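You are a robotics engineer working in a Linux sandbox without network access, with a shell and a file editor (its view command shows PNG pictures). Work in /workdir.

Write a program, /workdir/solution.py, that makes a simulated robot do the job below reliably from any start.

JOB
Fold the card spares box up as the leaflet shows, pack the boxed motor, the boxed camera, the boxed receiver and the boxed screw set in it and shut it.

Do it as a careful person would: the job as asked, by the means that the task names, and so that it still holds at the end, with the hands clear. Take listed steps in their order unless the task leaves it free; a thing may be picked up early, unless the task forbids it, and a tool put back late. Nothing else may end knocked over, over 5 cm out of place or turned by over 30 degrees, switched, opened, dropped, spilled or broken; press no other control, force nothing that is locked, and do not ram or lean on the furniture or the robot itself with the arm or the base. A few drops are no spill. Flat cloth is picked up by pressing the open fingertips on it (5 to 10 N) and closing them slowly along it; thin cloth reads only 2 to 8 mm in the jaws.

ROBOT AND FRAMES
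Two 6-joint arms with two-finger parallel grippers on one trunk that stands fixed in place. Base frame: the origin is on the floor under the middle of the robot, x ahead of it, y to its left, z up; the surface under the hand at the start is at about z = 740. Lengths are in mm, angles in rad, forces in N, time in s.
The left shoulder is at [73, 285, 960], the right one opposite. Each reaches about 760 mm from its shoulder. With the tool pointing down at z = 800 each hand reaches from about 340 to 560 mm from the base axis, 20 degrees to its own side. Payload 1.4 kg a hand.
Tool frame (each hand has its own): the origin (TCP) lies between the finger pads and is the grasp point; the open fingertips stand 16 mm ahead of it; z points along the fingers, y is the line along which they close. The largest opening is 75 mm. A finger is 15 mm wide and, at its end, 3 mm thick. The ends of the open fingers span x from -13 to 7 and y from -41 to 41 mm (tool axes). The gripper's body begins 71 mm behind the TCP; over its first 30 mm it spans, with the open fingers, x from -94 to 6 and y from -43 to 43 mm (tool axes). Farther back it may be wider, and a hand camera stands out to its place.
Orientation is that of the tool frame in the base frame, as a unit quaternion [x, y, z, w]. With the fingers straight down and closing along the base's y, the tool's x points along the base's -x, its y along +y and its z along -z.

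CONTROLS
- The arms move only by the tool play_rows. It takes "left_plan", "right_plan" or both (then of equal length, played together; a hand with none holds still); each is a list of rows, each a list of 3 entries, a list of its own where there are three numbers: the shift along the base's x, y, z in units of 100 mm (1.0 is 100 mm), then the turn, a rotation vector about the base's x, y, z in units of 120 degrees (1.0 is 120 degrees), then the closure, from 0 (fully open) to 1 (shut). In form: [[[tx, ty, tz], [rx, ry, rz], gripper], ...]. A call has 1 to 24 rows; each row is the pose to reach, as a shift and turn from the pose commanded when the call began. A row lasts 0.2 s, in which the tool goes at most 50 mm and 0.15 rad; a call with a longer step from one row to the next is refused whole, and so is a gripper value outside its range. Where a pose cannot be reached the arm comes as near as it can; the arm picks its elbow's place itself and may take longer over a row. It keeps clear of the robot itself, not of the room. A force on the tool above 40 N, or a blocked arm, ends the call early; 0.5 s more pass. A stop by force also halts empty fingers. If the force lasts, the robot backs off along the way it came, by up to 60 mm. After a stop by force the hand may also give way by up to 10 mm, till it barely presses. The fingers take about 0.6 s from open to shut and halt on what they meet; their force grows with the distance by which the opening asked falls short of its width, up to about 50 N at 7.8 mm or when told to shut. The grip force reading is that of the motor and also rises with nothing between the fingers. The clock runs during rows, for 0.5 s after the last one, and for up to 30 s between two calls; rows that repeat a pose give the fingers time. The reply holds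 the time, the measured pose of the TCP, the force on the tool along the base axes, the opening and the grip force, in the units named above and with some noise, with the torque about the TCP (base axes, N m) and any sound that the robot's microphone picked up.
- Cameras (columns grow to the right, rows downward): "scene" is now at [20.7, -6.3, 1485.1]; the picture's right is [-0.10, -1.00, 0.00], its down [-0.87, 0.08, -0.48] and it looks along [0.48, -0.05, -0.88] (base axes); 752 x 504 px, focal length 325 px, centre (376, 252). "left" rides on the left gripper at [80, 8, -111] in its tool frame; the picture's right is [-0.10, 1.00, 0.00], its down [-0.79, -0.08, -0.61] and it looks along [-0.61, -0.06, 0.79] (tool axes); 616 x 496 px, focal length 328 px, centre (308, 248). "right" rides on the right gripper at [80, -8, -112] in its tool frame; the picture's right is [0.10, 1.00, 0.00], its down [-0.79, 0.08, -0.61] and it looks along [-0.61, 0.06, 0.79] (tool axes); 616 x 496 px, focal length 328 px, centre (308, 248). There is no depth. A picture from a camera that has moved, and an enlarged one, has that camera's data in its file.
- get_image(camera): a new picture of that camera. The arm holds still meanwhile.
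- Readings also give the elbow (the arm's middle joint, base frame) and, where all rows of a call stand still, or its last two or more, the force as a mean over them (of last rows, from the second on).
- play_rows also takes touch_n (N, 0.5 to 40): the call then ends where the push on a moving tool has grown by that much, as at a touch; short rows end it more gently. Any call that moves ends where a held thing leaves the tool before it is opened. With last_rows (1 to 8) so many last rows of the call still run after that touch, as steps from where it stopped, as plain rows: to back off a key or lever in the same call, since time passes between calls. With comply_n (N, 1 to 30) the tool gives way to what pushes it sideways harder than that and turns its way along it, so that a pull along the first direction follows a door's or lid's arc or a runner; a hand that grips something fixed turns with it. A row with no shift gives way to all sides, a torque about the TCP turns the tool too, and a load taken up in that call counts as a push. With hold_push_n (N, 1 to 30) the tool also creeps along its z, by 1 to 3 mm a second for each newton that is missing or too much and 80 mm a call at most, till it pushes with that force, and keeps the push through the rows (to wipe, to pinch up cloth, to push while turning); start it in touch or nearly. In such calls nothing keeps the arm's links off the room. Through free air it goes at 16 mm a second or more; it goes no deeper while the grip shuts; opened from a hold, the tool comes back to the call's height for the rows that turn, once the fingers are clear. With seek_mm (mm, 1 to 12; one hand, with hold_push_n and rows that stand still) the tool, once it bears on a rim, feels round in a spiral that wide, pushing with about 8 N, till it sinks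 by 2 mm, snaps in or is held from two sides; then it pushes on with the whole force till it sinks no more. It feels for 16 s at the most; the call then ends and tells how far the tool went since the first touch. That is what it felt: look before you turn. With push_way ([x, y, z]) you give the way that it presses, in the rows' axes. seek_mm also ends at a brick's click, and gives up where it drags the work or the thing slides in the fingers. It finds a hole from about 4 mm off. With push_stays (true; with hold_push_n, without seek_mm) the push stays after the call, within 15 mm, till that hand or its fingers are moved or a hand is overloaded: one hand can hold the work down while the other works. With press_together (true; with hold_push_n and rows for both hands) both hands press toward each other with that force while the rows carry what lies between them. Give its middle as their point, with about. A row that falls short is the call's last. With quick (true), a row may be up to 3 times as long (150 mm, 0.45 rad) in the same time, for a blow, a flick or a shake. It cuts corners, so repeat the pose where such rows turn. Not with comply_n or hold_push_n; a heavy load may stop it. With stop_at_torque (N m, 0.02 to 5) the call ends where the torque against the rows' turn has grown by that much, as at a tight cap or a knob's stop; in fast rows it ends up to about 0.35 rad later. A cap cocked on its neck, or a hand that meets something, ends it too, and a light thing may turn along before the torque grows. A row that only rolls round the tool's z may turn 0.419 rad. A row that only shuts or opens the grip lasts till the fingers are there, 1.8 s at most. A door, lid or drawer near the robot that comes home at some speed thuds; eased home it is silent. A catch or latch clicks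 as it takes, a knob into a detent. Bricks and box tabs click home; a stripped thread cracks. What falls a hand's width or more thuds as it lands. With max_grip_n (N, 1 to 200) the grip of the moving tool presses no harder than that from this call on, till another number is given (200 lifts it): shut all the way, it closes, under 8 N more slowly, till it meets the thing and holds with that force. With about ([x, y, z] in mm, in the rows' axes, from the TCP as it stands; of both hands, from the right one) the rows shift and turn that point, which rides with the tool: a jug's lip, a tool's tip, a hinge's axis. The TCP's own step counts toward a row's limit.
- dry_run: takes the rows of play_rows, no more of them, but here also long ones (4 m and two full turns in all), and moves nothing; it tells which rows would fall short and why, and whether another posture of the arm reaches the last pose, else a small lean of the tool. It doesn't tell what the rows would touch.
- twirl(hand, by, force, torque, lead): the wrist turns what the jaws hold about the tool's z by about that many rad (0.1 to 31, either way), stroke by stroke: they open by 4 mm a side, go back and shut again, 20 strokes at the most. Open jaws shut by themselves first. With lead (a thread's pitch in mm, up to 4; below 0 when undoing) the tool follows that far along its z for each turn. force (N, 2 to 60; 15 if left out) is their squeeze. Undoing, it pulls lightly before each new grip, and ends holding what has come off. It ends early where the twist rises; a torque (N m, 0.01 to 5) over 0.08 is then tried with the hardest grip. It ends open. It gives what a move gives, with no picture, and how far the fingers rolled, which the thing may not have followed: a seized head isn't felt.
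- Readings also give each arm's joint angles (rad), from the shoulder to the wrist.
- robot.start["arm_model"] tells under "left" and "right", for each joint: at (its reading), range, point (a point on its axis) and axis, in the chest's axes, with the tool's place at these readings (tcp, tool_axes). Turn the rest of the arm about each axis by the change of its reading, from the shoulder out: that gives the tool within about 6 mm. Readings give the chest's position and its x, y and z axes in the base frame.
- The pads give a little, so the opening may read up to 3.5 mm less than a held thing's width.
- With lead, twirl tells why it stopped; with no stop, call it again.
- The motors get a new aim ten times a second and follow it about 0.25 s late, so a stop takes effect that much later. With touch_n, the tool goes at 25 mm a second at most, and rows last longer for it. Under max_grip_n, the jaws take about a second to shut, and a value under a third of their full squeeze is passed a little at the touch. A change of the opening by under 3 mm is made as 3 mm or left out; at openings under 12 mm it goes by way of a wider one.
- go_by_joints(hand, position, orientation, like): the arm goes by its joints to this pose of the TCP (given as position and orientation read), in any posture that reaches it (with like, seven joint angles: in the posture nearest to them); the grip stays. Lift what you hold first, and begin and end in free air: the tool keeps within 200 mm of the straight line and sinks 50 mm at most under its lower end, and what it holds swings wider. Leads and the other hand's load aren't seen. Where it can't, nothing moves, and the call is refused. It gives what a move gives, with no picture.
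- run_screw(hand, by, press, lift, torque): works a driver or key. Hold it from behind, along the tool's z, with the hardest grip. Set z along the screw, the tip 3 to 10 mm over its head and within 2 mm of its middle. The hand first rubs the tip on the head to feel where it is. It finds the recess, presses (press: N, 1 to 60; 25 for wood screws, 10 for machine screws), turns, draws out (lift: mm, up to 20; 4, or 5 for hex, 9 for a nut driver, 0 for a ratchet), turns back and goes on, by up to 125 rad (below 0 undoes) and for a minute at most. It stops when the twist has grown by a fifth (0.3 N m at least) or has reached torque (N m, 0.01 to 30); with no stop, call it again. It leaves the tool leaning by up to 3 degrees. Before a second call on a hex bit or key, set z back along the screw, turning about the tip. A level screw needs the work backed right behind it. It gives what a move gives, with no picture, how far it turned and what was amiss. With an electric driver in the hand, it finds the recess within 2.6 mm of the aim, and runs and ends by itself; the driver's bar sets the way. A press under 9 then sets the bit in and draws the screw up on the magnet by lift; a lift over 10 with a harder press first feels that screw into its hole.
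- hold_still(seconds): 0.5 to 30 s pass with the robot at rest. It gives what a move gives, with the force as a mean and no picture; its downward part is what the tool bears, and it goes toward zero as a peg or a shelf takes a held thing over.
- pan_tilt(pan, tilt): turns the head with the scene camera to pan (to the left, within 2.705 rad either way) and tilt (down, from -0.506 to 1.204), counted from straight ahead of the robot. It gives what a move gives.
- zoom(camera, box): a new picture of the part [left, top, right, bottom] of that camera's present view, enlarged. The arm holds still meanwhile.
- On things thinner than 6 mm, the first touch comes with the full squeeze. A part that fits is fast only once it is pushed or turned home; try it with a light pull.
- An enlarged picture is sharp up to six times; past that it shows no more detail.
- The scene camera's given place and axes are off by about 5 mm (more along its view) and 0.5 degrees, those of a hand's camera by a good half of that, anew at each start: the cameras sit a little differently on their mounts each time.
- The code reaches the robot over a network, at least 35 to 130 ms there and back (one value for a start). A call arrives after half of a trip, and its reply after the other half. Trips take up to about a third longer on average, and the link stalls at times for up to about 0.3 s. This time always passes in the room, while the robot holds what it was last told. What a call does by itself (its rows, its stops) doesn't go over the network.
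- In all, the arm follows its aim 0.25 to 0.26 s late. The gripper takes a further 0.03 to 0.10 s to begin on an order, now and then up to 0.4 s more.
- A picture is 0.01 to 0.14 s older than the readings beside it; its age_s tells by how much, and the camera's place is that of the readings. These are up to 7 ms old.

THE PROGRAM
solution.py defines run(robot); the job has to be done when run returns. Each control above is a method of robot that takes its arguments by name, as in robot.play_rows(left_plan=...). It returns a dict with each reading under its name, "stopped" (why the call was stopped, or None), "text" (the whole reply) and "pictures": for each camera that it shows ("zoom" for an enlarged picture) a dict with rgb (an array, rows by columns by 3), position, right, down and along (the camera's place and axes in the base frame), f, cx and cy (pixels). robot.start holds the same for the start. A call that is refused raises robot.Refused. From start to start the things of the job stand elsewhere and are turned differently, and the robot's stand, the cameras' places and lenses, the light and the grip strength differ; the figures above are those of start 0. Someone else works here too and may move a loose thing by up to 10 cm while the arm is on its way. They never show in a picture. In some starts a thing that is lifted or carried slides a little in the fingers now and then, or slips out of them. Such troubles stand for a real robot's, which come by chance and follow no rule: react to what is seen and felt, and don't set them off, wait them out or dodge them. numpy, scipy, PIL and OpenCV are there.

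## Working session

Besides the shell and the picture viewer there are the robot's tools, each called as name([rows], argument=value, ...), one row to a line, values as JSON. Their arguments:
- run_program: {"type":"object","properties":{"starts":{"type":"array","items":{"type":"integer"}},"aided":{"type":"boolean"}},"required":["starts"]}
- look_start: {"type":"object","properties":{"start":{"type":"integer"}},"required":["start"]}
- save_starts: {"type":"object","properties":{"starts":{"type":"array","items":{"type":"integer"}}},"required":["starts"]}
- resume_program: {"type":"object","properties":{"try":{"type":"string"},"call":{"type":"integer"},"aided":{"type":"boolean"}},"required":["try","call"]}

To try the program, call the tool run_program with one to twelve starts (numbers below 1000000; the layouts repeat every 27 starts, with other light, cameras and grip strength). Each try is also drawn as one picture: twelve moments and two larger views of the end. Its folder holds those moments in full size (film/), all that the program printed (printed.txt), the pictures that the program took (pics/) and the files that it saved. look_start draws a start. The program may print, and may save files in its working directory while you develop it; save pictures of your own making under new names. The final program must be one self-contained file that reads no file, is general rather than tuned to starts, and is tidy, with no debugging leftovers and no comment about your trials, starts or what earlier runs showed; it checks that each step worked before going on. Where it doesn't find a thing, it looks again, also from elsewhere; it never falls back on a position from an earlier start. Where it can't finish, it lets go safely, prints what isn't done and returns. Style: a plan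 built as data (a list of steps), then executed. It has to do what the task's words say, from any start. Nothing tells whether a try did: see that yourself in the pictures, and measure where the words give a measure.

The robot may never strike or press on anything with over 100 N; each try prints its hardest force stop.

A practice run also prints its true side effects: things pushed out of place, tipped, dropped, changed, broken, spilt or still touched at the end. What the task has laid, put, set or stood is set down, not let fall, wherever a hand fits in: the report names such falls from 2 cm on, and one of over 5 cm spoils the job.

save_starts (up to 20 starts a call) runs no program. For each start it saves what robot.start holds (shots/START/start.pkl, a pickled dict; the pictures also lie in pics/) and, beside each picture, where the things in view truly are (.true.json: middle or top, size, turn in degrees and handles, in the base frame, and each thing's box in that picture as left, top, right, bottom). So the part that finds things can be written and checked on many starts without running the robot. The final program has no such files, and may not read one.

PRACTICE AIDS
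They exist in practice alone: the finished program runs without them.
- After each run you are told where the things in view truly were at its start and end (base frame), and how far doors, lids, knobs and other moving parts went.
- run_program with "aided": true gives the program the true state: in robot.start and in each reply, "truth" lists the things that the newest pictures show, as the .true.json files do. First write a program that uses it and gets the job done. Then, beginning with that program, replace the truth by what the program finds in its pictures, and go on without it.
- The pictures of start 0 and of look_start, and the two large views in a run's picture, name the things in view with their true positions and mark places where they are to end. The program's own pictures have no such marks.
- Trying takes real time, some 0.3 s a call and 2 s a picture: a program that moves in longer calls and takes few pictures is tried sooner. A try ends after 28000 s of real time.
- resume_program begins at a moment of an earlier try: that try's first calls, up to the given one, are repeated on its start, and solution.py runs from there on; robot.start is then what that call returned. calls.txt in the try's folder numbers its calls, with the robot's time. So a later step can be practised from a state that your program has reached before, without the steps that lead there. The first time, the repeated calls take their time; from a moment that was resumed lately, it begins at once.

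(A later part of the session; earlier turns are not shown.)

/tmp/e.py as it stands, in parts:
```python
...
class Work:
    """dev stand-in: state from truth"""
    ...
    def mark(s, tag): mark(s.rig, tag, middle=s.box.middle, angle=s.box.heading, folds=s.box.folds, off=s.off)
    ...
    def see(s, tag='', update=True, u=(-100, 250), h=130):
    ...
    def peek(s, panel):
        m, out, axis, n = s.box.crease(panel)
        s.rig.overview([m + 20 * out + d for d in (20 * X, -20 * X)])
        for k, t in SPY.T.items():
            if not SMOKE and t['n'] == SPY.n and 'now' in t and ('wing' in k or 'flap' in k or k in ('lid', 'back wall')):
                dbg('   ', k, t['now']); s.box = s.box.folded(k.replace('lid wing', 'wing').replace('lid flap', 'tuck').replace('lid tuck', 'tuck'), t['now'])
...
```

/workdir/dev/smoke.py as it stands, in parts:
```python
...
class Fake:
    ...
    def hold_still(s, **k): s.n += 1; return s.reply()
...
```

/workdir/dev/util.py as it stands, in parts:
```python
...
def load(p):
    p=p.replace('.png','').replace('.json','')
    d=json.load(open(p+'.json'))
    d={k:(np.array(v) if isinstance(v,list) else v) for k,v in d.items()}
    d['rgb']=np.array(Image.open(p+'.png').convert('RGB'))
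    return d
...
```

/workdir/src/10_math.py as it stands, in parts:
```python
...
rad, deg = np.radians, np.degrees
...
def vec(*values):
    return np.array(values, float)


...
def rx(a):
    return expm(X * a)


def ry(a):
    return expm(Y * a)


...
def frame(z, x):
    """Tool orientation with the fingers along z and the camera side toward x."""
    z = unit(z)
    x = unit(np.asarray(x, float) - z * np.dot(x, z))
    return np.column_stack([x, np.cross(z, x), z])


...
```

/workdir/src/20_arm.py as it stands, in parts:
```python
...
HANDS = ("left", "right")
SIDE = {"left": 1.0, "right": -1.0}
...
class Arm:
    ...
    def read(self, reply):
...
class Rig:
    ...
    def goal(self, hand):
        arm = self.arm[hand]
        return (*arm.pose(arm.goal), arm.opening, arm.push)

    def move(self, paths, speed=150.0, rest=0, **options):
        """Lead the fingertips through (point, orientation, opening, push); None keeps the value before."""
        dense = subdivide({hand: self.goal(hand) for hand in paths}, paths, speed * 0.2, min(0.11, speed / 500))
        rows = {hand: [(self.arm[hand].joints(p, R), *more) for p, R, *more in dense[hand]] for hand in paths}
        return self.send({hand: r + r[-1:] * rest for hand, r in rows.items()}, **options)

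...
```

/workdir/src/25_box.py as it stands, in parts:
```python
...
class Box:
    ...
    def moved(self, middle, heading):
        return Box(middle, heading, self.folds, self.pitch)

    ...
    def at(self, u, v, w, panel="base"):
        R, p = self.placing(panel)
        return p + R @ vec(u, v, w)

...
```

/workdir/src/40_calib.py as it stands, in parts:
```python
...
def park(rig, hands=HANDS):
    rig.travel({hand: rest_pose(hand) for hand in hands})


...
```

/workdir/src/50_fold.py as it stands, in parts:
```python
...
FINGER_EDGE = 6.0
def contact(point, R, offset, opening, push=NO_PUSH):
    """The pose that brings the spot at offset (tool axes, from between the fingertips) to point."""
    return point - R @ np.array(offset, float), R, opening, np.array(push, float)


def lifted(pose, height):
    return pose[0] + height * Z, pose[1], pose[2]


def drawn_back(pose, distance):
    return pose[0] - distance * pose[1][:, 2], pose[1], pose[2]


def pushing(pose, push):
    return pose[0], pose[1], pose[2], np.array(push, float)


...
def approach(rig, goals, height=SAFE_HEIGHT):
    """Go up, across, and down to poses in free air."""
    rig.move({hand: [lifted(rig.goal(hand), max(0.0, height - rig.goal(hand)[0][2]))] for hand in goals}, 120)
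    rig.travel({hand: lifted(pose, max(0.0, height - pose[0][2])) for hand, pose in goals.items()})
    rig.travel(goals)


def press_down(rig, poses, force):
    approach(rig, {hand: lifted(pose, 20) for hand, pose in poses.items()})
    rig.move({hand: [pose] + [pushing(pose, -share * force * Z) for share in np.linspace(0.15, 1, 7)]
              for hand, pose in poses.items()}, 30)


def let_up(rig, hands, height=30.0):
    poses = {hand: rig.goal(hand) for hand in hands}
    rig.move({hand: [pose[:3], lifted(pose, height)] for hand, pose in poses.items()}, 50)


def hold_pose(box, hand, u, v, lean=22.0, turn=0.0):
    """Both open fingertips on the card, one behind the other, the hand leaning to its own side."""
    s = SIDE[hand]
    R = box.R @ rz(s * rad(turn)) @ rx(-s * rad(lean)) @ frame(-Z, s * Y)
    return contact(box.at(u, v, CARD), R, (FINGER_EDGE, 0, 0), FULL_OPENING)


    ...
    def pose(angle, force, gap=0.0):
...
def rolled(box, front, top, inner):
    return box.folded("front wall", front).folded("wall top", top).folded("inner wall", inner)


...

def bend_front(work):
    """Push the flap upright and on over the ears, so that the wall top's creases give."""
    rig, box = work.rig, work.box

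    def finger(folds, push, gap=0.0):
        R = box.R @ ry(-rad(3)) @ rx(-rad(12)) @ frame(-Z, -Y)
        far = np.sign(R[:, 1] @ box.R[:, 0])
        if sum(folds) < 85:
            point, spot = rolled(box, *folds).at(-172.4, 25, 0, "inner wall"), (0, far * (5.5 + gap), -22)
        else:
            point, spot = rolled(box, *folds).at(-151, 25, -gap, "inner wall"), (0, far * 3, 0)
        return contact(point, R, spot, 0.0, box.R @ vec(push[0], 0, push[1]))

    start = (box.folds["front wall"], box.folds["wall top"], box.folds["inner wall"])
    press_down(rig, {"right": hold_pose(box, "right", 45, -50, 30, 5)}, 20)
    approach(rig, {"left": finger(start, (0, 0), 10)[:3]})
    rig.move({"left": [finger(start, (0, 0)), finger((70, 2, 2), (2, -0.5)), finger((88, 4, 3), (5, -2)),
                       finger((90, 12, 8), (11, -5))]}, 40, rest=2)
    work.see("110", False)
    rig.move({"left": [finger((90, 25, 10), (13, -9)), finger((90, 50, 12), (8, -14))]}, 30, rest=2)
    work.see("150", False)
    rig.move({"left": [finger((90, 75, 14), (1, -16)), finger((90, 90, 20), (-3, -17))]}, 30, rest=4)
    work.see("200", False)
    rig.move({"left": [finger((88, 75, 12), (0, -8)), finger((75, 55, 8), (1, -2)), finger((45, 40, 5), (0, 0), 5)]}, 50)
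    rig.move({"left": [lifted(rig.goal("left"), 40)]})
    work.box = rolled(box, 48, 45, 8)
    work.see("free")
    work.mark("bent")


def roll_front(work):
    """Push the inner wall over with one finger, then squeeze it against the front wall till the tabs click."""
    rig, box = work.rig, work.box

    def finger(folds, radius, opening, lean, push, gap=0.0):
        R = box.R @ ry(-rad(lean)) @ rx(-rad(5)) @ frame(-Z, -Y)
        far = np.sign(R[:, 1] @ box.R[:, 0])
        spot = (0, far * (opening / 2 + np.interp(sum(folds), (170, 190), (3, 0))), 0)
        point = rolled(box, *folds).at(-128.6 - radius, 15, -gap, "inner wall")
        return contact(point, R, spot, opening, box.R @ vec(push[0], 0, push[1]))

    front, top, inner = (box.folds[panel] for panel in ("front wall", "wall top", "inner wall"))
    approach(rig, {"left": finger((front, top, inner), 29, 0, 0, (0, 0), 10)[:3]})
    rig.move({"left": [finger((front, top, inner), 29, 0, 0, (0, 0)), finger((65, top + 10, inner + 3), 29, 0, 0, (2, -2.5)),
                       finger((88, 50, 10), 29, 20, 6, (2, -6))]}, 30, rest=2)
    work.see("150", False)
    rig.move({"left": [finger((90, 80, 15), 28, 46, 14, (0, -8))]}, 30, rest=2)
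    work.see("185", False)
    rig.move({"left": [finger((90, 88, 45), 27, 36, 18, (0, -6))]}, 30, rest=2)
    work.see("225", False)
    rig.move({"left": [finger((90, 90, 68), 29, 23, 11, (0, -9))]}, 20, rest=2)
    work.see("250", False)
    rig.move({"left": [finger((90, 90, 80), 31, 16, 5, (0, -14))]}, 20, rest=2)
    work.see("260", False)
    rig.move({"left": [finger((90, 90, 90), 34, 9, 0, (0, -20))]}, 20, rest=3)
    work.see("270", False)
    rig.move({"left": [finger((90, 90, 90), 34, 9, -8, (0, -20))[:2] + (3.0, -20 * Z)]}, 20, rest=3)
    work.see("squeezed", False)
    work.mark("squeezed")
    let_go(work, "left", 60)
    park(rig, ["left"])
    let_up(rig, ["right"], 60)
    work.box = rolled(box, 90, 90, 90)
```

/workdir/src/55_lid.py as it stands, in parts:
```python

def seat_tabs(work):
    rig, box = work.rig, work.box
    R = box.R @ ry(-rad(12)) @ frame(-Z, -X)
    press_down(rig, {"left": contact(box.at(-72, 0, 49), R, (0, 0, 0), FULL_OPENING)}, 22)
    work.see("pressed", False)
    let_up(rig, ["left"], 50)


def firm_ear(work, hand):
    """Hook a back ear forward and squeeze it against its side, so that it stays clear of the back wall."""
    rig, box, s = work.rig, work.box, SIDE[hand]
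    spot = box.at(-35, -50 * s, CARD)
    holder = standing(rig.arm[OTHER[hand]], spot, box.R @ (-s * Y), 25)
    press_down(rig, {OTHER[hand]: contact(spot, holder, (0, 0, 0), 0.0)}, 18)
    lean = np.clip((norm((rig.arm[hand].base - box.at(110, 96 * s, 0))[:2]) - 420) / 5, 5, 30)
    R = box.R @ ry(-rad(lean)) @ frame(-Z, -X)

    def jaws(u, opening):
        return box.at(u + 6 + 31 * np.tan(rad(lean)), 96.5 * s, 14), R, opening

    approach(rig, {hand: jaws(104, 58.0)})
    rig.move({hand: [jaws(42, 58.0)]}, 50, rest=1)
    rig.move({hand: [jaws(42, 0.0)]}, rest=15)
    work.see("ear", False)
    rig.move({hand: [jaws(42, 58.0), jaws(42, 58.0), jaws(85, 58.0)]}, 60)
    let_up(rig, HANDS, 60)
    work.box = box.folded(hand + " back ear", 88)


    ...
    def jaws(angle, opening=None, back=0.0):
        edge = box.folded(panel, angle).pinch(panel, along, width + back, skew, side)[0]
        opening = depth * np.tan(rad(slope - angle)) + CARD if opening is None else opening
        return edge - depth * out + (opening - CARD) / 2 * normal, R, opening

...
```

resume_program(try="044_start1", call=470, aided=true)

```text
start 1: the program ran to its end; ended at 1095 s after 52 calls; force stops 0; side effects: none; picture: runs/048_start1/film.png
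truly, at the start (base frame, mm): card spares box middle [364.0, 94.0, 741.0], turned -83.0 degrees; boxed motor middle [292.0, -143.0, 759.0], turned -96.0 degrees; card spares box inside top [366.0, 94.0, 743.0], turned -83.0 degrees; boxed camera middle [289.0, -233.0, 758.0], turned -88.0 degrees; boxed receiver middle [384.0, -148.0, 754.0], turned -96.0 degrees; boxed screw set middle [381.0, -238.0, 755.0], turned -88.0 degrees; card spares box right front ear middle [277.0, -36.0, 741.0], turned to -0.0 degrees (shut 90.0, open 0.0); card spares box front wall middle [266.0, 82.0, 741.0], turned to -0.0 degrees (shut 90.0, open 0.0); card spares box wall top middle [240.0, 79.0, 741.0], turned to -0.0 degrees (shut 90.0, open 0.0); card spares box inner wall middle [215.0, 76.0, 741.0], turned to 0.0 degrees (shut 90.0, open 0.0); card spares box right side middle [378.0, -24.0, 741.0], turned to 0.0 degrees (shut 90.0, open 0.0); card spares box left front ear middle [249.0, 200.0, 741.0], turned to -0.0 degrees (shut 90.0, open 0.0); order tray middle [337.0, -191.0, 745.0], turned -92.0 degrees; card spares box left side middle [350.0, 212.0, 741.0], turned to 0.0 degrees (shut 90.0, open 0.0); card spares box right back ear middle [476.0, -12.0, 741.0], turned to 0.0 degrees (shut 90.0, open 0.0); card spares box back wall middle [463.0, 106.0, 741.0], turned to -0.0 degrees (shut 90.0, open 0.0)
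truly, at the end (base frame, mm): card spares box middle [335.0, 70.0, 741.0], turned -84.0 degrees; boxed motor middle [317.0, 103.0, 758.0], turned -86.0 degrees; card spares box inside top [337.0, 70.0, 743.0], turned -84.0 degrees; boxed camera middle [322.0, 29.0, 757.0], turned -86.0 degrees; boxed receiver middle [374.0, 112.0, 753.0], turned -86.0 degrees; boxed screw set middle [379.0, 33.0, 754.0], turned -86.0 degrees; card spares box left side middle [326.0, 166.0, 764.0], turned to 89.7 degrees (shut 90.0, open 0.0); card spares box left lid wing middle [331.0, 162.0, 766.0], turned to 88.3 degrees (shut 90.0, open 0.0); card spares box left front ear middle [255.0, 130.0, 764.0], turned to 89.6 degrees (shut 90.0, open 0.0); order tray middle [337.0, -191.0, 745.0], turned -92.0 degrees; card spares box left back ear middle [401.0, 148.0, 764.0], turned to 89.4 degrees (shut 90.0, open 0.0); card spares box lid middle [342.0, 71.0, 783.0], turned to 95.3 degrees (shut 90.0, open 0.0); card spares box wall top middle [262.0, 63.0, 787.0], turned to 75.1 degrees (shut 90.0, open 0.0); card spares box inner wall middle [266.0, 63.0, 766.0], turned to 103.7 degrees (shut 90.0, open 0.0); landing pad middle [557.0, -363.0, 764.0], its own corners [[566.0, -369.0, 741.0], [483.0, -275.0, 750.0], [546.0, -312.0, 830.0], [661.0, -477.0, 741.0]], 19% lying open; card spares box lid flap middle [270.0, 64.0, 762.0], turned to 84.4 degrees (shut 90.0, open 0.0)
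truly, parts that move: card spares box right front ear turns from 90 (shut) to 0 (open) degrees: -0 at the start, -0 to -0 on the way, -0 at the end; card spares box front wall turns from 90 (shut) to 0 (open) degrees: -0 at the start, -0 to 90.5 on the way, 89.6 at the end; card spares box wall top turns from 90 (shut) to 0 (open) degrees: -0 at the start, -0 to 76.4 on the way, 75.1 at the end; card spares box inner wall turns from 90 (shut) to 0 (open) degrees: 0 at the start, 0 to 104.4 on the way, 103.7 at the end; card spares box right side turns from 90 (shut) to 0 (open) degrees: 0 at the start, 0 to 89.7 on the way, 89.7 at the end; card spares box left front ear turns from 90 (shut) to 0 (open) degrees: -0 at the start, -0 to 89.6 on the way, 89.6 at the end; card spares box left side turns from 90 (shut) to 0 (open) degrees: 0 at the start, 0 to 89.7 on the way, 89.7 at the end; card spares box right back ear turns from 90 (shut) to 0 (open) degrees: 0 at the start, 0 to 90.4 on the way, 89.4 at the end
```

```bash
cd /workdir; dev/o | cut -c1-230
```

```text
== 048_start1
477 placed | box 361,72,742 -94 0  B=43.5 rlw=88.2 | R [-74.1 -70.   37.7] l2,-57 o8.5 g59 F[-3 -2  7]
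483 120 | box 361,72,741 -94 0  llw=88.3 lid=28.0 lf=56.0 rlw=88.2 | L [ 26.3  48.1 152.1] l-0,40 o0.0 g41 F[4 0 0] R [-74.  -69.5  37.7] l2,-57 o8.7 g59 F[-2 -2  6]
486 free | box 361,72,741 -94 0  llw=88.3 lid=27.9 lf=56.0 rlw=88.2 | L [ 26.   48.3 151.8] l-0,40 o0.0 g41 F[4 1 0] R [ -67.9 -105.   110.7] l-1,-58 o23.6 g0 F[-1  2 -2]
488 148 | box 335,70,741 -85 0  B=90.6 llw=88.3 lid=42.0 lf=56.0 rlw=88.2 | L [ 15.8  47.4 118.2] l4,33 o0.0 g41 F[5 0 1] R [-61.3 -95.7 107.9] l-13,-57 o23.6 g0 F[-1  1 -3]
MARK low call 488
491 thumb | box 335,70,741 -84 0  B=90.6 llw=88.3 lid=43.5 lf=65.3 rlw=88.2 | L [ 14.4  48.9 115.8] l4,32 o0.0 g41 F[ 3  1 -1] R [-45.4 -19.2 146.8] l-25,-40 o0.0 g46 F[-1 -1  4]
495 alone | box 335,70,741 -84 0  B=90.5 llw=88.3 lid=68.5 lf=66.5 rlw=88.2 | L [75.7  2.9 94.3] l0,18 o0.0 g41 F[-3  2  0] R [-75.8 -20.8  87.9] l-24,-39 o0.0 g45 F[0 1 2]
497 backed | box 335,70,741 -84 0  B=90.4 llw=88.3 lid=68.7 lf=66.5 rlw=88.2 | L [78.6  3.7 49.6] l-0,18 o0.0 g41 F[ 2  1 10] R [-73.5 -21.8  88. ] l-25,-40 o0.0 g45 F[ 0 -1  1]
499 69 82 [ 4.3 -0.  -1.7] | box 335,70,741 -84 0  B=90.5 llw=88.3 lid=69.5 lf=83.5 rlw=88.2 | L [77.   3.5 49.7] l0,18 o0.0 g41 F[ 4  1 12] R [-69.6 -22.4  81.6] l-25,-39 o0.0 g46 F[-6 -2  2]
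     miss [-2.9  2.4  1.6]
501 69 95 [ 5.5 -0.4 -1.1] | box 335,70,741 -84 0  B=90.5 llw=88.3 lid=68.6 lf=102.8 rlw=88.2 | L [76.9  3.6 49.7] l0,18 o0.0 g41 F[ 4  1 13] R [-63.3 -22.6  81.4] l-26,-40 o0.0 g45 F[-7 -2  3]
     miss [-5.1  2.1 -1.1]
503 70 102 [ 5.9 -0.3 -1. ] | box 335,70,741 -84 0  B=90.3 llw=88.3 lid=70.2 lf=109.5 rlw=88.2 | L [77.   3.5 49.7] l0,18 o0.0 g41 F[ 4  2 12] R [-62.  -22.8  77.3] l-26,-40 o0.0 g46 F[-7 -1  3]
     miss [-4.4  1.9 -0.7]
505 70 102 [ 5.1 -0.2 -0.7] | box 335,70,741 -84 0  B=90.1 llw=88.3 lid=70.4 lf=108.9 rlw=88.2 | L [78.6  3.9 49.1] l-0,18 o0.0 g40 F[ 2  0 12] R [-62.8 -22.2  77.6] l-26,-40 o0.0 g45 F[-4 -1  4]
     miss [-3.6  1.3 -1. ]
507 75 103 [ 4.9 -0.1 -0. ] | box 335,70,741 -84 0  B=87.2 lid=76.3 lf=107.5 rlw=88.2 | L [81.   3.8 49.4] l-1,18 o0.0 g41 F[7 1 9] R [-62.6 -20.4  67.5] l-26,-41 o0.0 g45 F[-3 -1  3]
     miss [-5.2 -0.8 -3.5]
509 79 101 [ 4.  -0.1  0.5] | box 335,70,741 -84 0  B=86.0 lid=81.4 lf=105.6 rlw=88.2 | L [81.9  4.  49.1] l-1,18 o0.0 g40 F[6 0 9] R [-63.4 -20.2  58.3] l-26,-41 o0.0 g45 F[-2 -1  4]
     miss [-5.8 -1.2 -4.3]
511 82 99 [3.  0.  0.6] | box 335,70,741 -84 0  B=86.3 lid=84.4 lf=98.0 rlw=88.2 | L [81.9  3.9 49. ] l-1,18 o0.0 g41 F[ 4 -1  8] R [-66.9 -19.7  50.5] l-26,-41 o0.0 g45 F[-3 -1  3]
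     miss [-3.2 -1.8 -4. ]
MARK in call 511
513 off | box 335,70,741 -84 0  B=86.3 lid=84.4 lf=90.9 rlw=88.2 | L [81.8  5.1 48.6] l-1,18 o0.0 g40 F[-2  2 19] R [-79.1 -20.9  51.7] l-26,-40 o0.0 g45 F[ 2  2 -2]
516 home | box 335,70,741 -84 0  B=87.4 lid=95.3 lf=84.3 rlw=88.2 | L [80.5  4.9 48.1] l-1,18 o0.0 g41 F[-2  1 17] R [-52.4 -28.4  43.3] l-14,-29 o0.0 g45 F[ 0 -1 17]
MARK home call 516
520 shut | box 335,70,741 -84 0  llw=88.3 lid=95.3 lf=84.4 | 
522 shut | box 335,70,741 -84 0  llw=88.3 lid=95.3 lf=84.4 | 
MARK shut call 522
```

View /workdir/runs/048_start1/film.png

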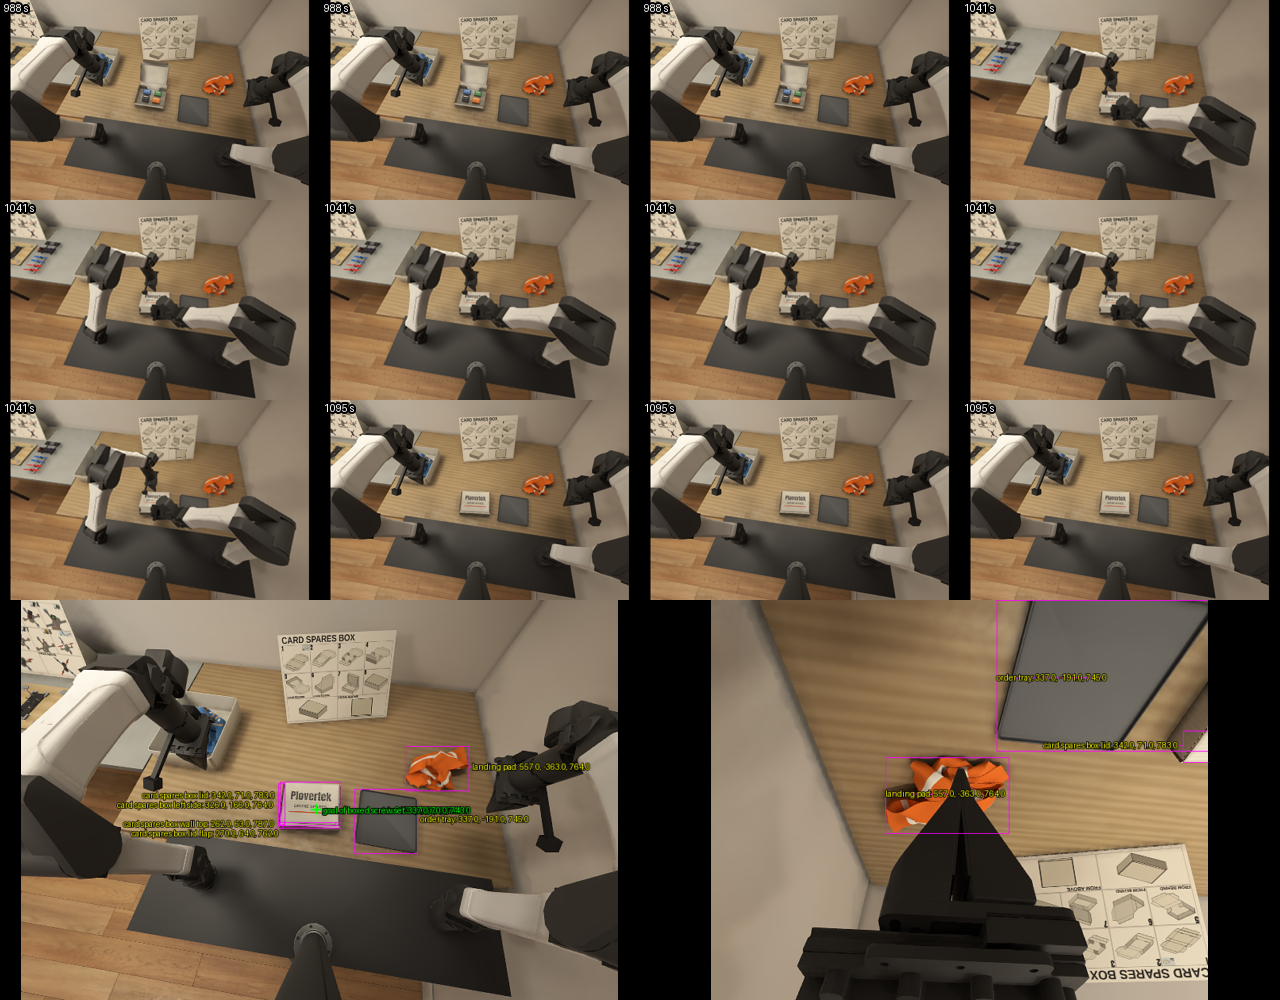

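```bash
cd /workdir; cp -r runs/048_start1 keep/; cp -r src keep/src_048
tail -5 runs/048_start1/printed.txt; python3 - <<'EOF'
import pickle
L=pickle.load(open('/workdir/runs/048_start1/log.pkl','rb'))
T=L['cams'][-1]['T']
for k,v in T.items(): print(k,{a:b for a,b in v.items() if a not in('name','box')})
EOF
```

```text
card spares box {'centre': [335.0, 70.0, 741.0], 'size': [193.0, 153.0, 3.0], 'yaw': -84.0, 'tilt': 0, 'foot_top_z': [740.0, 743.0], 'n': 522}
boxed motor {'centre': [317.0, 103.0, 758.0], 'size': [44.0, 44.0, 30.0], 'yaw': -86.0, 'tilt': 0, 'foot_top_z': [743.0, 773.0], 'n': 522}
inside {'top': [337.0, 70.0, 743.0], 'size': [166.0, 116.0], 'yaw': -84.0, 'n': 522}
boxed camera {'centre': [322.0, 29.0, 757.0], 'size': [52.0, 38.0, 28.0], 'yaw': -86.0, 'tilt': 0, 'foot_top_z': [743.0, 771.0], 'n': 522}
boxed receiver {'centre': [374.0, 112.0, 753.0], 'size': [54.0, 34.0, 20.0], 'yaw': -86.0, 'tilt': 0, 'foot_top_z': [743.0, 763.0], 'n': 522}
boxed screw set {'centre': [379.0, 33.0, 754.0], 'size': [48.0, 34.0, 22.0], 'yaw': -86.0, 'tilt': 0, 'foot_top_z': [743.0, 765.0], 'n': 522}
left side {'centre': [326.0, 166.0, 764.0], 'moves': 'turns', 'axis': [1.0, 0.1, 0.0], 'pivot': [326.0, 166.0, 741.0], 'now': 89.7, 'shut_open': [90.0, 0.0], 'n': 522}
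left lid wing {'centre': [331.0, 162.0, 766.0], 'handles': [[321.0, 162.0, 754.0]], 'moves': 'turns', 'axis': [-0.99, -0.1, -0.05], 'pivot': [333.0, 162.0, 783.0], 'now': 88.3, 'shut_open': [90.0, 0.0], 'n': 522}
wall top {'centre': [262.0, 63.0, 787.0], 'moves': 'turns', 'axis': [-0.1, 1.0, 0.0], 'pivot': [259.0, 62.0, 787.0], 'now': 75.1, 'shut_open': [90.0, 0.0], 'n': 522}
order tray {'centre': [337.0, -191.0, 745.0], 'size': [200.0, 200.0, 10.0], 'yaw': -92.0, 'tilt': 0, 'foot_top_z': [740.0, 750.0], 'n': 522}
left back ear {'centre': [401.0, 148.0, 764.0], 'handles': [[403.0, 129.0, 755.0]], 'moves': 'turns', 'axis': [0.0, -0.01, -1.0], 'pivot': [399.0, 173.0, 765.0], 'now': 89.4, 'shut_open': [90.0, 0.0], 'n': 522}
inner wall {'centre': [266.0, 63.0, 766.0], 'handles': [[266.0, 63.0, 752.0]], 'moves': 'turns', 'axis': [-0.1, 1.0, 0.0], 'pivot': [265.0, 63.0, 788.0], 'now': 103.7, 'shut_open': [90.0, 0.0], 'n': 522}
front wall {'centre': [259.0, 62.0, 764.0], 'moves': 'turns', 'axis': [-0.1, 1.0, 0.0], 'pivot': [259.0, 62.0, 741.0], 'now': 89.6, 'shut_open': [90.0, 0.0], 'n': 521}
landing pad {'centre': [557.0, -363.0, 764.0], 'corners': [[473.0, -298.0, 753.0], [581.0, -475.0, 777.0], [686.0, -466.0, 755.0], [517.0, -254.0, 741.0]], 'top_z': 830.0, 'own_corners': [[566.0, -369.0, 741.0], [483.0, -275.0, 750.0], [546.0, -312.0, 830.0], [661.0, -477.0, 741.0]], 'lies_open': 0.19, 'n': 522}
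lid flap {'centre': [270.0, 64.0, 762.0], 'handles': [[270.0, 63.0, 751.0]], 'moves': 'turns', 'axis': [0.1, -1.0, 0.0], 'pivot': [271.0, 64.0, 780.0], 'now': 84.4, 'shut_open': [90.0, 0.0], 'n': 522}
lid {'centre': [342.0, 71.0, 783.0], 'moves': 'turns', 'axis': [0.1, -1.0, 0.0], 'pivot': [413.0, 78.0, 786.0], 'now': 95.3, 'shut_open': [90.0, 0.0], 'n': 522}
right side {'centre': [345.0, -26.0, 764.0], 'moves': 'turns', 'axis': [-1.0, -0.1, 0.0], 'pivot': [345.0, -26.0, 741.0], 'now': 89.7, 'shut_open': [90.0, 0.0], 'n': 518}
right back ear {'centre': [415.0, 6.0, 764.0], 'handles': [[414.0, 25.0, 760.0]], 'moves': 'turns', 'axis': [0.0, -0.01, 1.0], 'pivot': [417.0, -19.0, 765.0], 'now': 89.4, 'shut_open': [90.0, 0.0], 'n': 518}
right lid wing {'centre': [349.0, -22.0, 766.0], 'handles': [[340.0, -23.0, 754.0]], 'moves': 'turns', 'axis': [0.99, 0.1, 0.05], 'pivot': [351.0, -21.0, 783.0], 'now': 88.2, 'shut_open': [90.0, 0.0], 'n': 518}
back wall {'centre': [412.0, 78.0, 764.0], 'moves': 'turns', 'axis': [0.1, -1.0, 0.0], 'pivot': [411.0, 77.0, 741.0], 'now': 87.3, 'shut_open': [90.0, 0.0], 'n': 518}
left front ear {'centre': [255.0, 130.0, 764.0], 'handles': [[257.0, 108.0, 755.0]], 'moves': 'turns', 'axis': [0.0, 0.01, 1.0], 'pivot': [253.0, 159.0, 765.0], 'now': 89.6, 'shut_open': [90.0, 0.0], 'n': 522}
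```

```bash
cd /workdir; for r in 031 034 036 037 038; do echo == $r; cut -c1-250 runs/${r}_start1/out.txt | head -32; done; tail -12 runs/042_start1/out.txt | cut -c1-200
```

```text
== 031
186 under | box 391,115,772 -101 9  B=4 lfe=76 L=78 rbe=79 rfe=66 rlw=1 R=70 | L [-157.1   92.3    5.7] l-0,38 o0 F[-1 10  5] R [  -3.1 -101.8   68.6] l-2,-15 o2 F[-2 -3  0]
190 rests | box 379,115,748 -101 5  B=5 lfe=76 L=78 rbe=79 rfe=66 R=77 | L [-154.6   89.4    5.6] l-1,38 o0 F[0 3 2] R [ -24.6 -113.6   75.1] l-7,-16 o30 F[1 3 0]
195 held | box 375,111,741 -99 0  B=4 F=12 in=2 lbe=63 lfe=76 L=78 rbe=79 rfe=66 R=77 top=3 | L [-158.9   83.8    6.4] l1,39 o0 F[-1  3 -1] R [  5.7 -22.5   1.1] l-4,-25 o75 F[ 0  1 21]
197 35 | box 375,111,741 -99 0  B=4 F=38 in=3 lbe=63 lfe=76 L=78 rbe=79 rfe=68 R=75 top=5 | L [-145.    84.5   33. ] l1,37 o0 F[-7  8 -2] R [  6.  -22.9   0.9] l-5,-25 o75 F[-1 -1 24]
199 70 | box 375,110,741 -99 0  B=4 F=91 in=5 lbe=63 lfe=92 L=78 rbe=79 rfe=92 R=74 top=6 | L [-86.4  75.8  79.6] l-3,34 o0 F[-3  1 -3] R [  6.2 -22.8   1. ] l-5,-25 o75 F[-1  0 22]
201 over | box 376,110,741 -99 0  B=4 F=97 in=9 lbe=63 lfe=125 L=75 rbe=79 rfe=118 R=72 top=14 | L [-75.   65.1  73.9] l6,27 o0 F[-11   1  12] R [  6.5 -22.9   0.9] l-5,-25 o75 F[ 0 -1 22]
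205 front | box 377,110,741 -100 0  B=3 F=51 in=1 lbe=63 lfe=76 L=73 rfe=73 top=1 | 
MARK front call 205
== 034
210 upright | box 380,113,746 -100 2  B=2 F=48 in=1 lbe=63 lfe=88 L=92 rbe=79 rfe=88 R=92 top=1 | L [-13.3 102.4  23.7] l1,30 o0 F[ 2  6 -2] R [ -7.8 -99.2  30.8] l-0,-31 o0 F[-2 -8  2]
214 sides | box 380,112,741 -100 0  B=2 F=48 in=1 lbe=63 lfe=84 L=87 rfe=84 top=1 | 
MARK upright call 214
223 110 | box 383,113,741 -101 0  F=51 in=-1 lbe=63 lfe=83 L=85 rbe=79 rfe=84 R=86 top=13 | L [ 8.6 33.6 96.7] l-20,11 o0 F[-2  0  0] R [ 43.7 -48.2   1.4] l-3,-28 o75 F[ 0 -1 24]
225 150 | box 383,113,741 -101 0  F=51 in=-1 lbe=63 lfe=83 L=85 rbe=79 rfe=84 R=86 top=13 | L [-7.5 45.8 53.4] l-13,6 o0 F[0 0 1] R [ 43.7 -48.2   1.4] l-3,-28 o75 F[ 0 -2 23]
227 200 | box 383,113,741 -101 0  F=41 in=-1 lbe=63 lfe=82 L=86 rbe=79 rfe=81 R=86 top=13 | L [-63.8  48.   16.2] l-1,5 o0 F[4 1 8] R [ 43.6 -48.1   1.4] l-3,-28 o75 F[ 0 -2 23]
230 free | box 383,113,741 -101 0  F=41 in=-1 lbe=63 lfe=82 rbe=79 rfe=81 R=86 top=13 | L [-110.6   19.4  105.4] l-6,13 o0 F[ 0  0 -1] R [ 41.7 -49.    1.3] l-3,-28 o75 F[ 0 -2 23]
MARK bent call 230
235 135 | box 383,113,741 -101 0  F=91 in=6 lbe=63 lfe=93 L=83 rbe=79 rfe=93 R=82 top=28 | L [-75.9  33.1  70.4] l-5,7 o20 F[-3 -1  4] R [ 41.7 -49.    1.3] l-3,-28 o75 F[ 1 -1 22]
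237 180 | box 383,113,741 -101 0  F=89 in=60 lbe=63 lfe=91 L=87 rbe=79 rfe=91 R=87 top=67 | L [-65.3  35.   26.2] l-12,6 o46 F[2 0 4] R [ 41.7 -49.    1.3] l-3,-28 o75 F[-1 -1 24]
239 225 | box 383,113,741 -101 0  F=88 in=62 lbe=63 lfe=89 L=89 rbe=79 rfe=89 R=89 top=85 | L [-64.2  36.6  12.2] l-8,6 o33 F[-1  0  4] R [ 41.7 -49.    1.3] l-3,-28 o75 F[ 1 -1 22]
241 270 | box 383,113,741 -102 0  F=90 in=109 lbe=63 lfe=90 L=89 rbe=79 rfe=90 R=89 top=71 | L [-74.2  36.7  11.8] l0,6 o9 F[-3  1 -2] R [ 41.8 -49.    1.3] l-3,-28 o75 F[ 1 -1 22]
MARK squeezed call 241
243 squeezed | box 383,113,741 -102 0  F=90 in=109 lbe=63 lfe=90 L=89 rbe=79 rfe=90 R=89 top=71 | L [-74.   36.6  11.8] l0,6 o9 F[-3  0 -2] R [ 41.8 -49.    1.3] l-3,-28 o75 F[ 1 -1 22]
249 rolled | box 382,113,741 -102 0  B=1 F=52 in=63 lbe=63 lfe=85 L=87 rfe=83 top=45 | 
MARK rolled call 249
== 036
243 14 | box 383,113,741 -102 0  F=90.0 in=109.4 L=88.8 top=70.8 | L [-75.2  35.   11.9] l0,6 o8.7 g35 F[-4  1 -1] R [ 41.5 -49.7   1.4] l-2,-28 o74.6 g0 F[ 1 -2 22]
245 slid | box 383,113,741 -102 0  F=90.0 in=109.3 L=88.8 top=70.9 | L [-80.2  34.8   9.1] l1,6 o8.7 g36 F[-2 -1 30] R [ 41.7 -49.6   1.3] l-2,-28 o74.6 g0 F[ 0 -1 23]
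247 eased | box 383,113,741 -102 0  F=90.0 in=109.2 L=88.8 top=71.0 | L [-75.6  34.7  11.9] l0,6 o8.7 g36 F[-4 -1  0] R [ 41.5 -49.7   1.3] l-2,-28 o74.6 g0 F[ 0 -1 24]
255 p12 | box 385,113,742 -102 0  B=1.1 F=90.0 in=109.7 L=88.8 top=70.5 | L [-73.2  34.8  12.8] l-0,12 o8.7 g36 F[-1  0 -1] R [-72.6 -72.   52.7] l-0,-47 o0.0 g45 F[-1 -2 15]
  # 256 stopped in row 7 (right hand): the arm was blocked; the commanded pose is now the measured one
257 p22 | box 385,113,742 -102 0  B=1.1 F=90.0 in=109.6 L=88.8 top=70.6 | L [-73.8  34.6  12.8] l0,12 o8.7 g36 F[-1 -1  1] R [-71.1 -71.7  51.8] l-1,-47 o0.0 g45 F[1 0 2]
259 8 | box 385,113,742 -102 0  B=1.1 F=90.0 in=109.6 L=88.8 top=70.5 | L [-74.4  34.2  12.5] l0,12 o8.7 g36 F[1 3 8] R [-71.1 -70.9  52.6] l-1,-47 o0.0 g45 F[1 0 2]
261 open | box 385,115,741 -101 0  B=1.4 F=61.4 in=68.5 L=87.5 top=49.5 | L [-71.5  28.3  20.6] l-0,14 o59.7 g0 F[-1  0 -2] R [-72.8 -69.4  53.6] l-0,-48 o0.0 g45 F[0 0 2]
264 one | box 385,115,741 -101 0  B=1.5 F=61.0 in=68.8 L=87.7 top=49.5 | R [-72.8 -69.5  53.4] l-0,-48 o0.0 g45 F[0 0 3]
267 end | box 385,115,741 -101 0  B=1.5 F=52.1 in=65.2 L=86.9 top=45.4 | 
MARK locked call 267
== 037
235 150 | box 383,113,741 -101 0  F=91.8 in=9.3 L=82.3 top=39.2 | L [-72.1  16.9  63.3] l-4,5 o19.4 g0 F[-6  0  7] R [ 41.8 -48.9   1.4] l-3,-28 o74.6 g0 F[ 0 -1 21]
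237 185 | box 383,113,741 -101 0  F=92.1 in=35.7 L=82.7 top=52.9 | L [-80.   16.2  46.1] l-11,6 o45.9 g0 F[-9  6 26] R [ 42.1 -49.    1.2] l-3,-28 o74.6 g0 F[ 1 -1 22]
  # 238 stopped in row 4 (left hand): the force on the tool passed its limit at 54 N (the readings are from after the stop); the commanded pose is now the measured one
239 225 | box 383,113,741 -101 0  F=91.4 in=31.0 L=83.4 top=56.7 | L [-73.2  16.1  47.2] l-16,6 o35.9 g0 F[-4  1  5] R [ 45.2 -46.6   6.2] l-3,-29 o74.6 g0 F[ 1 -1  5]
241 250 | box 383,113,741 -101 0  F=88.2 in=76.6 L=88.6 top=83.4 | L [-70.   18.4  11.1] l-9,4 o22.8 g2 F[-1  0  4] R [ 45.2 -46.2   7.3] l-3,-29 o74.6 g0 F[ 0 -1  3]
243 260 | box 383,113,741 -102 0  F=88.5 in=81.8 L=88.6 top=83.2 | L [-70.9  20.4   9.9] l-4,3 o18.5 g21 F[-3 -2 12] R [ 45.3 -46.    7.3] l-3,-29 o74.8 g0 F[1 1 1]
  # 244 stopped in row 6 (left hand): the held thing left the tool; the commanded pose is now the measured one
245 270 | box 385,113,741 -102 0  B=0.6 F=90.5 in=104.3 L=88.5 top=74.5 | L [-72.2  23.2   3.3] l1,2 o10.4 g11 F[-1  1  3] R [ 46.2 -45.9   7.5] l-3,-29 o74.8 g0 F[0 0 1]
247 squeezed | box 395,111,741 -103 0  B=1.4 F=90.6 in=104.8 L=88.6 top=75.5 | L [-63.3  25.4   3.7] l5,1 o9.5 g39 F[-8  0 15] R [ 46.3 -45.7   7.8] l-3,-29 o74.8 g0 F[ 0 -1  0]
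MARK squeezed call 247
253 rolled | box 393,114,741 -104 0  F=89.6 in=104.5 L=88.5 top=74.3 | 
MARK rolled call 253
== 038
  # 257 heard: click, click
258 pressed | box 393,114,741 -104 0  B=1.7 F=89.6 in=98.5 lbe=62.9 rbe=79.0 top=80.5 | L [-73.2   1.2  49.2] l-12,-0 o74.5 g0 F[-2  2 27]
261 seated | box 393,114,741 -104 0  F=89.4 in=98.5 lbe=62.9 top=80.5 | 
271 ear | box 392,114,741 -104 0  B=0.8 F=89.4 in=98.5 lbe=172.0 rbe=79.0 top=80.4 | L [51.3 95.3  6.1] l-11,0 o6.0 g59 F[5 0 0] R [-37.8 -52.7   1.8] l1,-25 o0.0 g42 F[ 0 -1 22]
283 ear | box 392,113,741 -104 0  B=0.8 F=89.4 in=98.6 lbe=98.4 rbe=172.0 top=80.4 | L [-40.7  47.9   4.2] l1,26 o0.0 g33 F[-2  1 22] R [ 64.8 -94.5   7.4] l-21,-1 o4.2 g58 F[3 4 0]
287 firm | box 392,113,741 -104 0  F=89.4 in=98.6 lbe=98.4 top=80.4 | 
MARK firm call 287
294 pitched | box 365,113,763 -87 17  B=1.7 F=89.6 in=100.2 lbe=98.3 lid=-1.0 rbe=99.2 top=80.3 | R [-77.8 -17.7  -1.2] l-17,-30 o8.7 g60 F[ 0 -1  7]
MARK pitched call 294
299 under | box 365,113,764 -87 17  F=89.6 in=100.2 lid=-1.0 rbe=99.2 top=80.3 | L [211.1 114.2  14.1] l-14,47 o0.0 g33 F[ 5  2 -2] R [-77.7 -17.7  -1.1] l-18,-30 o8.7 g59 F[-1  1  4]
301 32 | box 369,114,743 -88 1  F=90.5 in=100.0 lbe=98.3 llw=4.4 lid=9.7 top=80.6 | L [203.1 115.7  25. ] l-15,47 o0.0 g33 F[ 5  3 -3] R [-70.2 -17.   -1.8] l-0,-29 o8.7 g59 F[-4 -4  7]
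303 upright | box 368,114,742 -88 0  F=89.8 in=100.1 lbe=98.9 llw=10.2 lid=17.1 rbe=99.2 top=80.5 | L [ 61.4 117.8  80.4] l-16,46 o0.0 g33 F[5 2 0] R [-71.1 -17.2  -1.8] l0,-29 o8.7 g59 F[-3 -3  7]
    lid 17.10
    left lid wing 10.20
310 raised | box 366,115,742 -112 0  B=43.7 F=90.1 in=100.3 lbe=98.4 rbe=99.2 top=80.3 | R [-73.3 -20.3  19.7] l1,-29 o8.7 g59 F[ 0 -4  7]
    back wall 43.70
    lid 5.20
MARK raised call 311
316 under left wing | box 366,115,741 -112 0  F=90.3 in=100.3 lbe=98.4 llw=1.5 lid=5.1 top=80.3 | L [161.9 103.1  87.9] l-43,51 o46.1 g0 F[ 4  2 -1] R [-73.4 -20.   19.5] l1,-29 o8.7 g59 F[-2 -3  9]
318 taken | box 367,115,741 -112 0  F=90.4 in=100.3 lbe=98.3 llw=45.9 lid=3.7 top=80.3 | L [153.4 101.6  98. ] l-44,52 o2.0 g59 F[ 4  3 -2] R [-73.2 -19.8  19.5] l1,-29 o8.7 g59 F[-2 -4 10]
325 far | box 368,113,743 -113 1  F=90.5 in=100.3 lbe=98.3 llw=150.5 top=80.2 | L [159.3  77.1 100.3] l-41,-66 o2.0 g59 F[-5  5 -2] R [-73.2 -19.4  19.7] l-1,-29 o8.7 g59 F[ 0 -2 10]
    back wall 45.90
    lid 0.50
    left lid wing 150.50
331 left wing | box 367,113,742 -113 0  B=43.8 F=89.6 in=100.5 lbe=98.3 rbe=99.2 top=80.0 | R [-74.5 -19.   19.7] l-0,-29 o8.7 g59 F[-1 -1 10]
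    back wall 43.80
    lid 2.10
MARK lwing call 332
MARK in call 499
501 total 175 | box 357,72,741 -85 0  B=85.6 llw=89.0 lid=79.9 lf=89.2 rlw=88.4 | L [-37.5  31.3  79. ] l-4,32 o0.0 g45 F[-2  9 27] R [-111.7  -57.3  100.6] l-27,-41 o0.0 g45 F[ 1  0 -3]
  # 502 stopped in row 5 (left hand): the force on the tool passed its limit at 43 N (the readings are from after the stop); the commanded pose is now the measured one
503 total 180 | box 357,71,741 -85 0  B=85.7 llw=89.0 lid=80.0 lf=89.3 rlw=88.4 | L [-34.9  29.7  81.5] l-5,33 o0.0 g46 F[-1  1  7] R [-111.4  -57.   100.8] l-27,-41 o0.0 g46 F[ 0  0 -1]
  # 504 stopped in row 8 (left hand): the force on the tool passed its limit at 45 N (the readings are from after the stop); the commanded pose is now the measured one
505 total 180 | box 357,71,741 -85 0  B=85.7 llw=88.9 lid=80.2 lf=89.1 rlw=88.4 | L [-33.8  29.7  81.6] l-6,33 o0.2 g0 F[-1  1  6] R [-111.3  -57.1  100.8] l-27,-41 o0.0 g46 F[ 0 -1  0]
508 shut | box 357,71,741 -85 0  llw=88.9 lid=45.4 lf=89.1 | 
510 shut | box 357,71,741 -85 0  llw=88.9 lid=45.4 lf=89.1 | 
    left lid wing 88.90
    lid flap 89.10
    lid 45.40
MARK shut call 511
```

```bash
cd /workdir; python3 - <<'EOF'
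import pickle
L=pickle.load(open('/workdir/runs/038_start1/log.pkl','rb'))
r=[x for x in L['log'] if x['n']==257][0]; print({k:(v if k!='truth' else '..') for k,v in r.items()})
EOF
grep -c "" runs/048_start1/calls.txt; awk 'NR%12==1' runs/048_start1/calls.txt | cut -c1-90
python3 - <<'EOF'
p='/workdir/src/50_fold.py'; s=open(p).read()
a=s.index('def bend_front(work):')
s=s[:a]+'''def roll_front(work):
    """Push the inner wall over with one finger, squeeze it against the front wall, and press its tabs into the slots."""
    rig, box = work.rig, work.box

    def finger(folds, opening, push, gap=0.0):
        R = box.R @ ry(-rad(4)) @ rx(-rad(33)) @ frame(-Z, Y)
        far, total = np.sign(R[:, 1] @ box.R[:, 0]), sum(folds)
        edge = np.interp(total, (60, 90), (1, 0))
        spot = (FINGER_EDGE, far * (opening / 2 + np.interp(total, (60, 90, 170, 190), (4.5, 3, 3, 0))), -13 * edge)
        point = rolled(box, *folds).at(-163 - 9.4 * edge, 25, -gap, "inner wall")
        return contact(point, R, spot, opening, box.R @ vec(push[0], 0, push[1]))

    start = [box.folds[panel] for panel in ("front wall", "wall top", "inner wall")]
    press_down(rig, {"right": hold_pose(box, "right", 45, -50, 30, 5)}, 20)
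    approach(rig, {"left": finger(start, 50, (0, 0), 12)[:3]})
    rig.move({"left": [finger(start, 50, (0, 0)), finger((70, 2, 1), 50, (1, 0)), finger((88, 5, 3), 50, (2.5, 0)),
                       finger((91, 14, 8), 50, (6, -2))]}, 40, rest=1)
    work.see("113", False)
    rig.move({"left": [finger((91, 35, 9), 50, (4.2, -4.2)), finger((90, 55, 12), 50, (2.4, -5.6))]}, 30, rest=1)
    work.see("157", False)
    rig.move({"left": [finger((90, 70, 20), 50, (0.5, -7)), finger((90, 78, 35), 48, (-1, -6.5))]}, 30, rest=1)
    work.see("203", False)
    rig.move({"left": [finger((90, 82, 50), 37, (-1, -5.5)), finger((90, 82, 65), 29, (-1, -4.5))]}, 25, rest=1)
    work.see("237", False)
    R = rig.goal("left")[1]
    rig.move({"left": [(box.at(-69, 21, 21), R, 29.0, -2 * Z)]}, 25)
    rig.move({"left": [(None, None, 0.0, -2 * Z)]}, rest=10, max_grip_n=12)
    work.see("squeezed", False)
    work.mark("squeezed")
    lock_front(work)


def on_wall_top(box, hand):
    s = SIDE[hand]
    return contact(box.at(-73, 57 * s, 49), box.R @ ry(-rad(12)) @ rx(-s * rad(14)) @ frame(-Z, -X), (0, 0, 0), 0.0)


def lock_front(work):
    rig, box = work.rig, work.box
    let_up(rig, ["right"], 60)
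    tip, R = rig.arm["left"].pose()
    box = box.moved(box.middle + box.R[:2, 0] * ((tip - box.at(-73.4, 0, 0)) @ box.R[:, 0]), box.heading)
    top, held = on_wall_top(box, "right"), (tip, rig.goal("left")[1], 0.0)
    approach(rig, {"right": lifted(top, 15)})
    shares = np.linspace(0, 1, 8)
    rig.move({"right": [pushing(top, -20 * share * Z) for share in shares],
              "left": [pushing(held, -18 * share * Z) for share in shares]}, 30, rest=3)
    work.see("pressed", False)
    rig.move({"left": [held, (*held[:2], 24.0)]}, rest=3, max_grip_n=200)
    work.see("opened", False)
    rig.move({"left": [drawn_back(rig.goal("left"), 55)]}, 80)
    press_down(rig, {"left": on_wall_top(box, "left")}, 22)
    work.see("both", False)
    rig.robot.hold_still(seconds=5)
    let_up(rig, HANDS, 50)
    work.box = rolled(box, 90, 90, 90)
'''
open(p,'w').write(s)
p='/workdir/src/55_lid.py'; s=open(p).read()
a=s.index('def seat_tabs'); b=s.index('def firm_ear'); s=s[:a]+s[b:]
s=s.replace('rig.move({hand: [jaws(42, 0.0)]}, rest=15)','rig.move({hand: [jaws(42, 13.0)]}, rest=5)')
open(p,'w').write(s)
EOF
cat > dev/e3.py <<'EOF'
def experiment(rig, st):
    w = Work(rig, st); w.see('start')
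    roll_front(w); park(rig); w.see('rolled'); w.mark('rolled')
    firm_ear(w, 'left'); firm_ear(w, 'right'); park(rig); w.see('firm'); w.peek('back wall'); w.mark('firm')
EOF
dev/go dev/e3.py 034 upright
```

```text
{'stopped': None, 't': 546.4, 'left_position': [323.1, 140.7, 803.3], 'left_orientation': [0.14, 0.987, 0.0, 0.073], 'left_force': [-0.9, 2.6, 27.0], 'left_torque': [-0.72, 0.14, -0.1], 'left_width': 74.5, 'left_finger_force': 0.0, 'left_joint angles': [0.539, 0.387, 0.0, 2.094, 0.525, 1.628, 0.255], 'left_elbow': [162.9, 237.9, 1204.0], 'right_position': [291.2, -364.0, 1000.8], 'right_orientation': [0.014, 0.995, -0.007, 0.102], 'right_force': [-2.5, 2.1, -1.9], 'right_torque': [0.04, 0.0, -0.02], 'right_width': 0.0, 'right_finger_force': 41.1, 'right_joint angles': [-0.253, -0.141, 0.0, 1.859, 1.223, 1.534, -0.222], 'right_elbow': [42.9, -296.0, 1221.1], "left joints allow a turn about the tool's z of": [2.443, -1.745], 'chest position': [-0.3, -0.0, 959.9], 'chest axes': [[1.0, 0.0, 0.0003], [0.0, 1.0, 0.0], [-0.0003, 0.0, 1.0]], 'head pan, tilt': [0.15, 1.115], 'heard': 'click, click', 'stops so far': '1, the hardest at 54 N', 'truth': '..', 'n': 257, 'name': 'play_rows'}
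522
1 3.0 s play_rows
13 20.6 s get_image
25 46.1 s play_rows
37 67.6 s play_rows
49 92.4 s play_rows
61 121.2 s play_rows
73 153.0 s zoom
85 201.9 s play_rows
97 248.1 s play_rows
109 269.2 s zoom
121 296.1 s play_rows
133 317.5 s play_rows
145 344.3 s play_rows
157 371.1 s play_rows
169 395.1 s play_rows
181 418.3 s play_rows
193 438.8 s play_rows
205 458.0 s zoom
217 481.6 s play_rows
229 503.3 s play_rows
241 518.7 s zoom
253 537.9 s zoom
265 561.1 s play_rows
277 586.0 s play_rows
289 612.9 s play_rows
301 633.1 s zoom
313 658.9 s play_rows
325 678.1 s play_rows
337 698.8 s play_rows
349 720.0 s play_rows
361 749.9 s hold_still
373 784.7 s zoom
385 820.0 s play_rows
397 847.9 s zoom
409 872.9 s play_rows
421 897.8 s play_rows
433 920.4 s play_rows
445 942.2 s play_rows
457 964.0 s play_rows
469 988.2 s zoom
481 1012.0 s play_rows
493 1034.1 s play_rows
505 1046.9 s zoom
517 1076.9 s hold_still
plate left 13 call 221 approach<roll_front<experiment 
plate left aim 8 call 221 approach<roll_front<experiment 
plate left 18 call 222 roll_front<experiment 
hands 22 call 228 roll_front<experiment body/body
hands 21 call 237 lock_front<roll_front<experiment finger/body
hands aim 16 call 237 lock_front<roll_front<experiment finger/body
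plate right aim 1 call 237 lock_front<roll_front<experiment 
plate right aim 1 call 242 approach<press_down<lock_front 
hands 13 call 243 approach<press_down<lock_front body/motor
plate right aim 1 call 245 press_down<lock_front<roll_front 
plate right aim 13 call 248 let_up<lock_front<roll_front 
smoke ok 278 calls 417 rowsresume 034_start1 214
```

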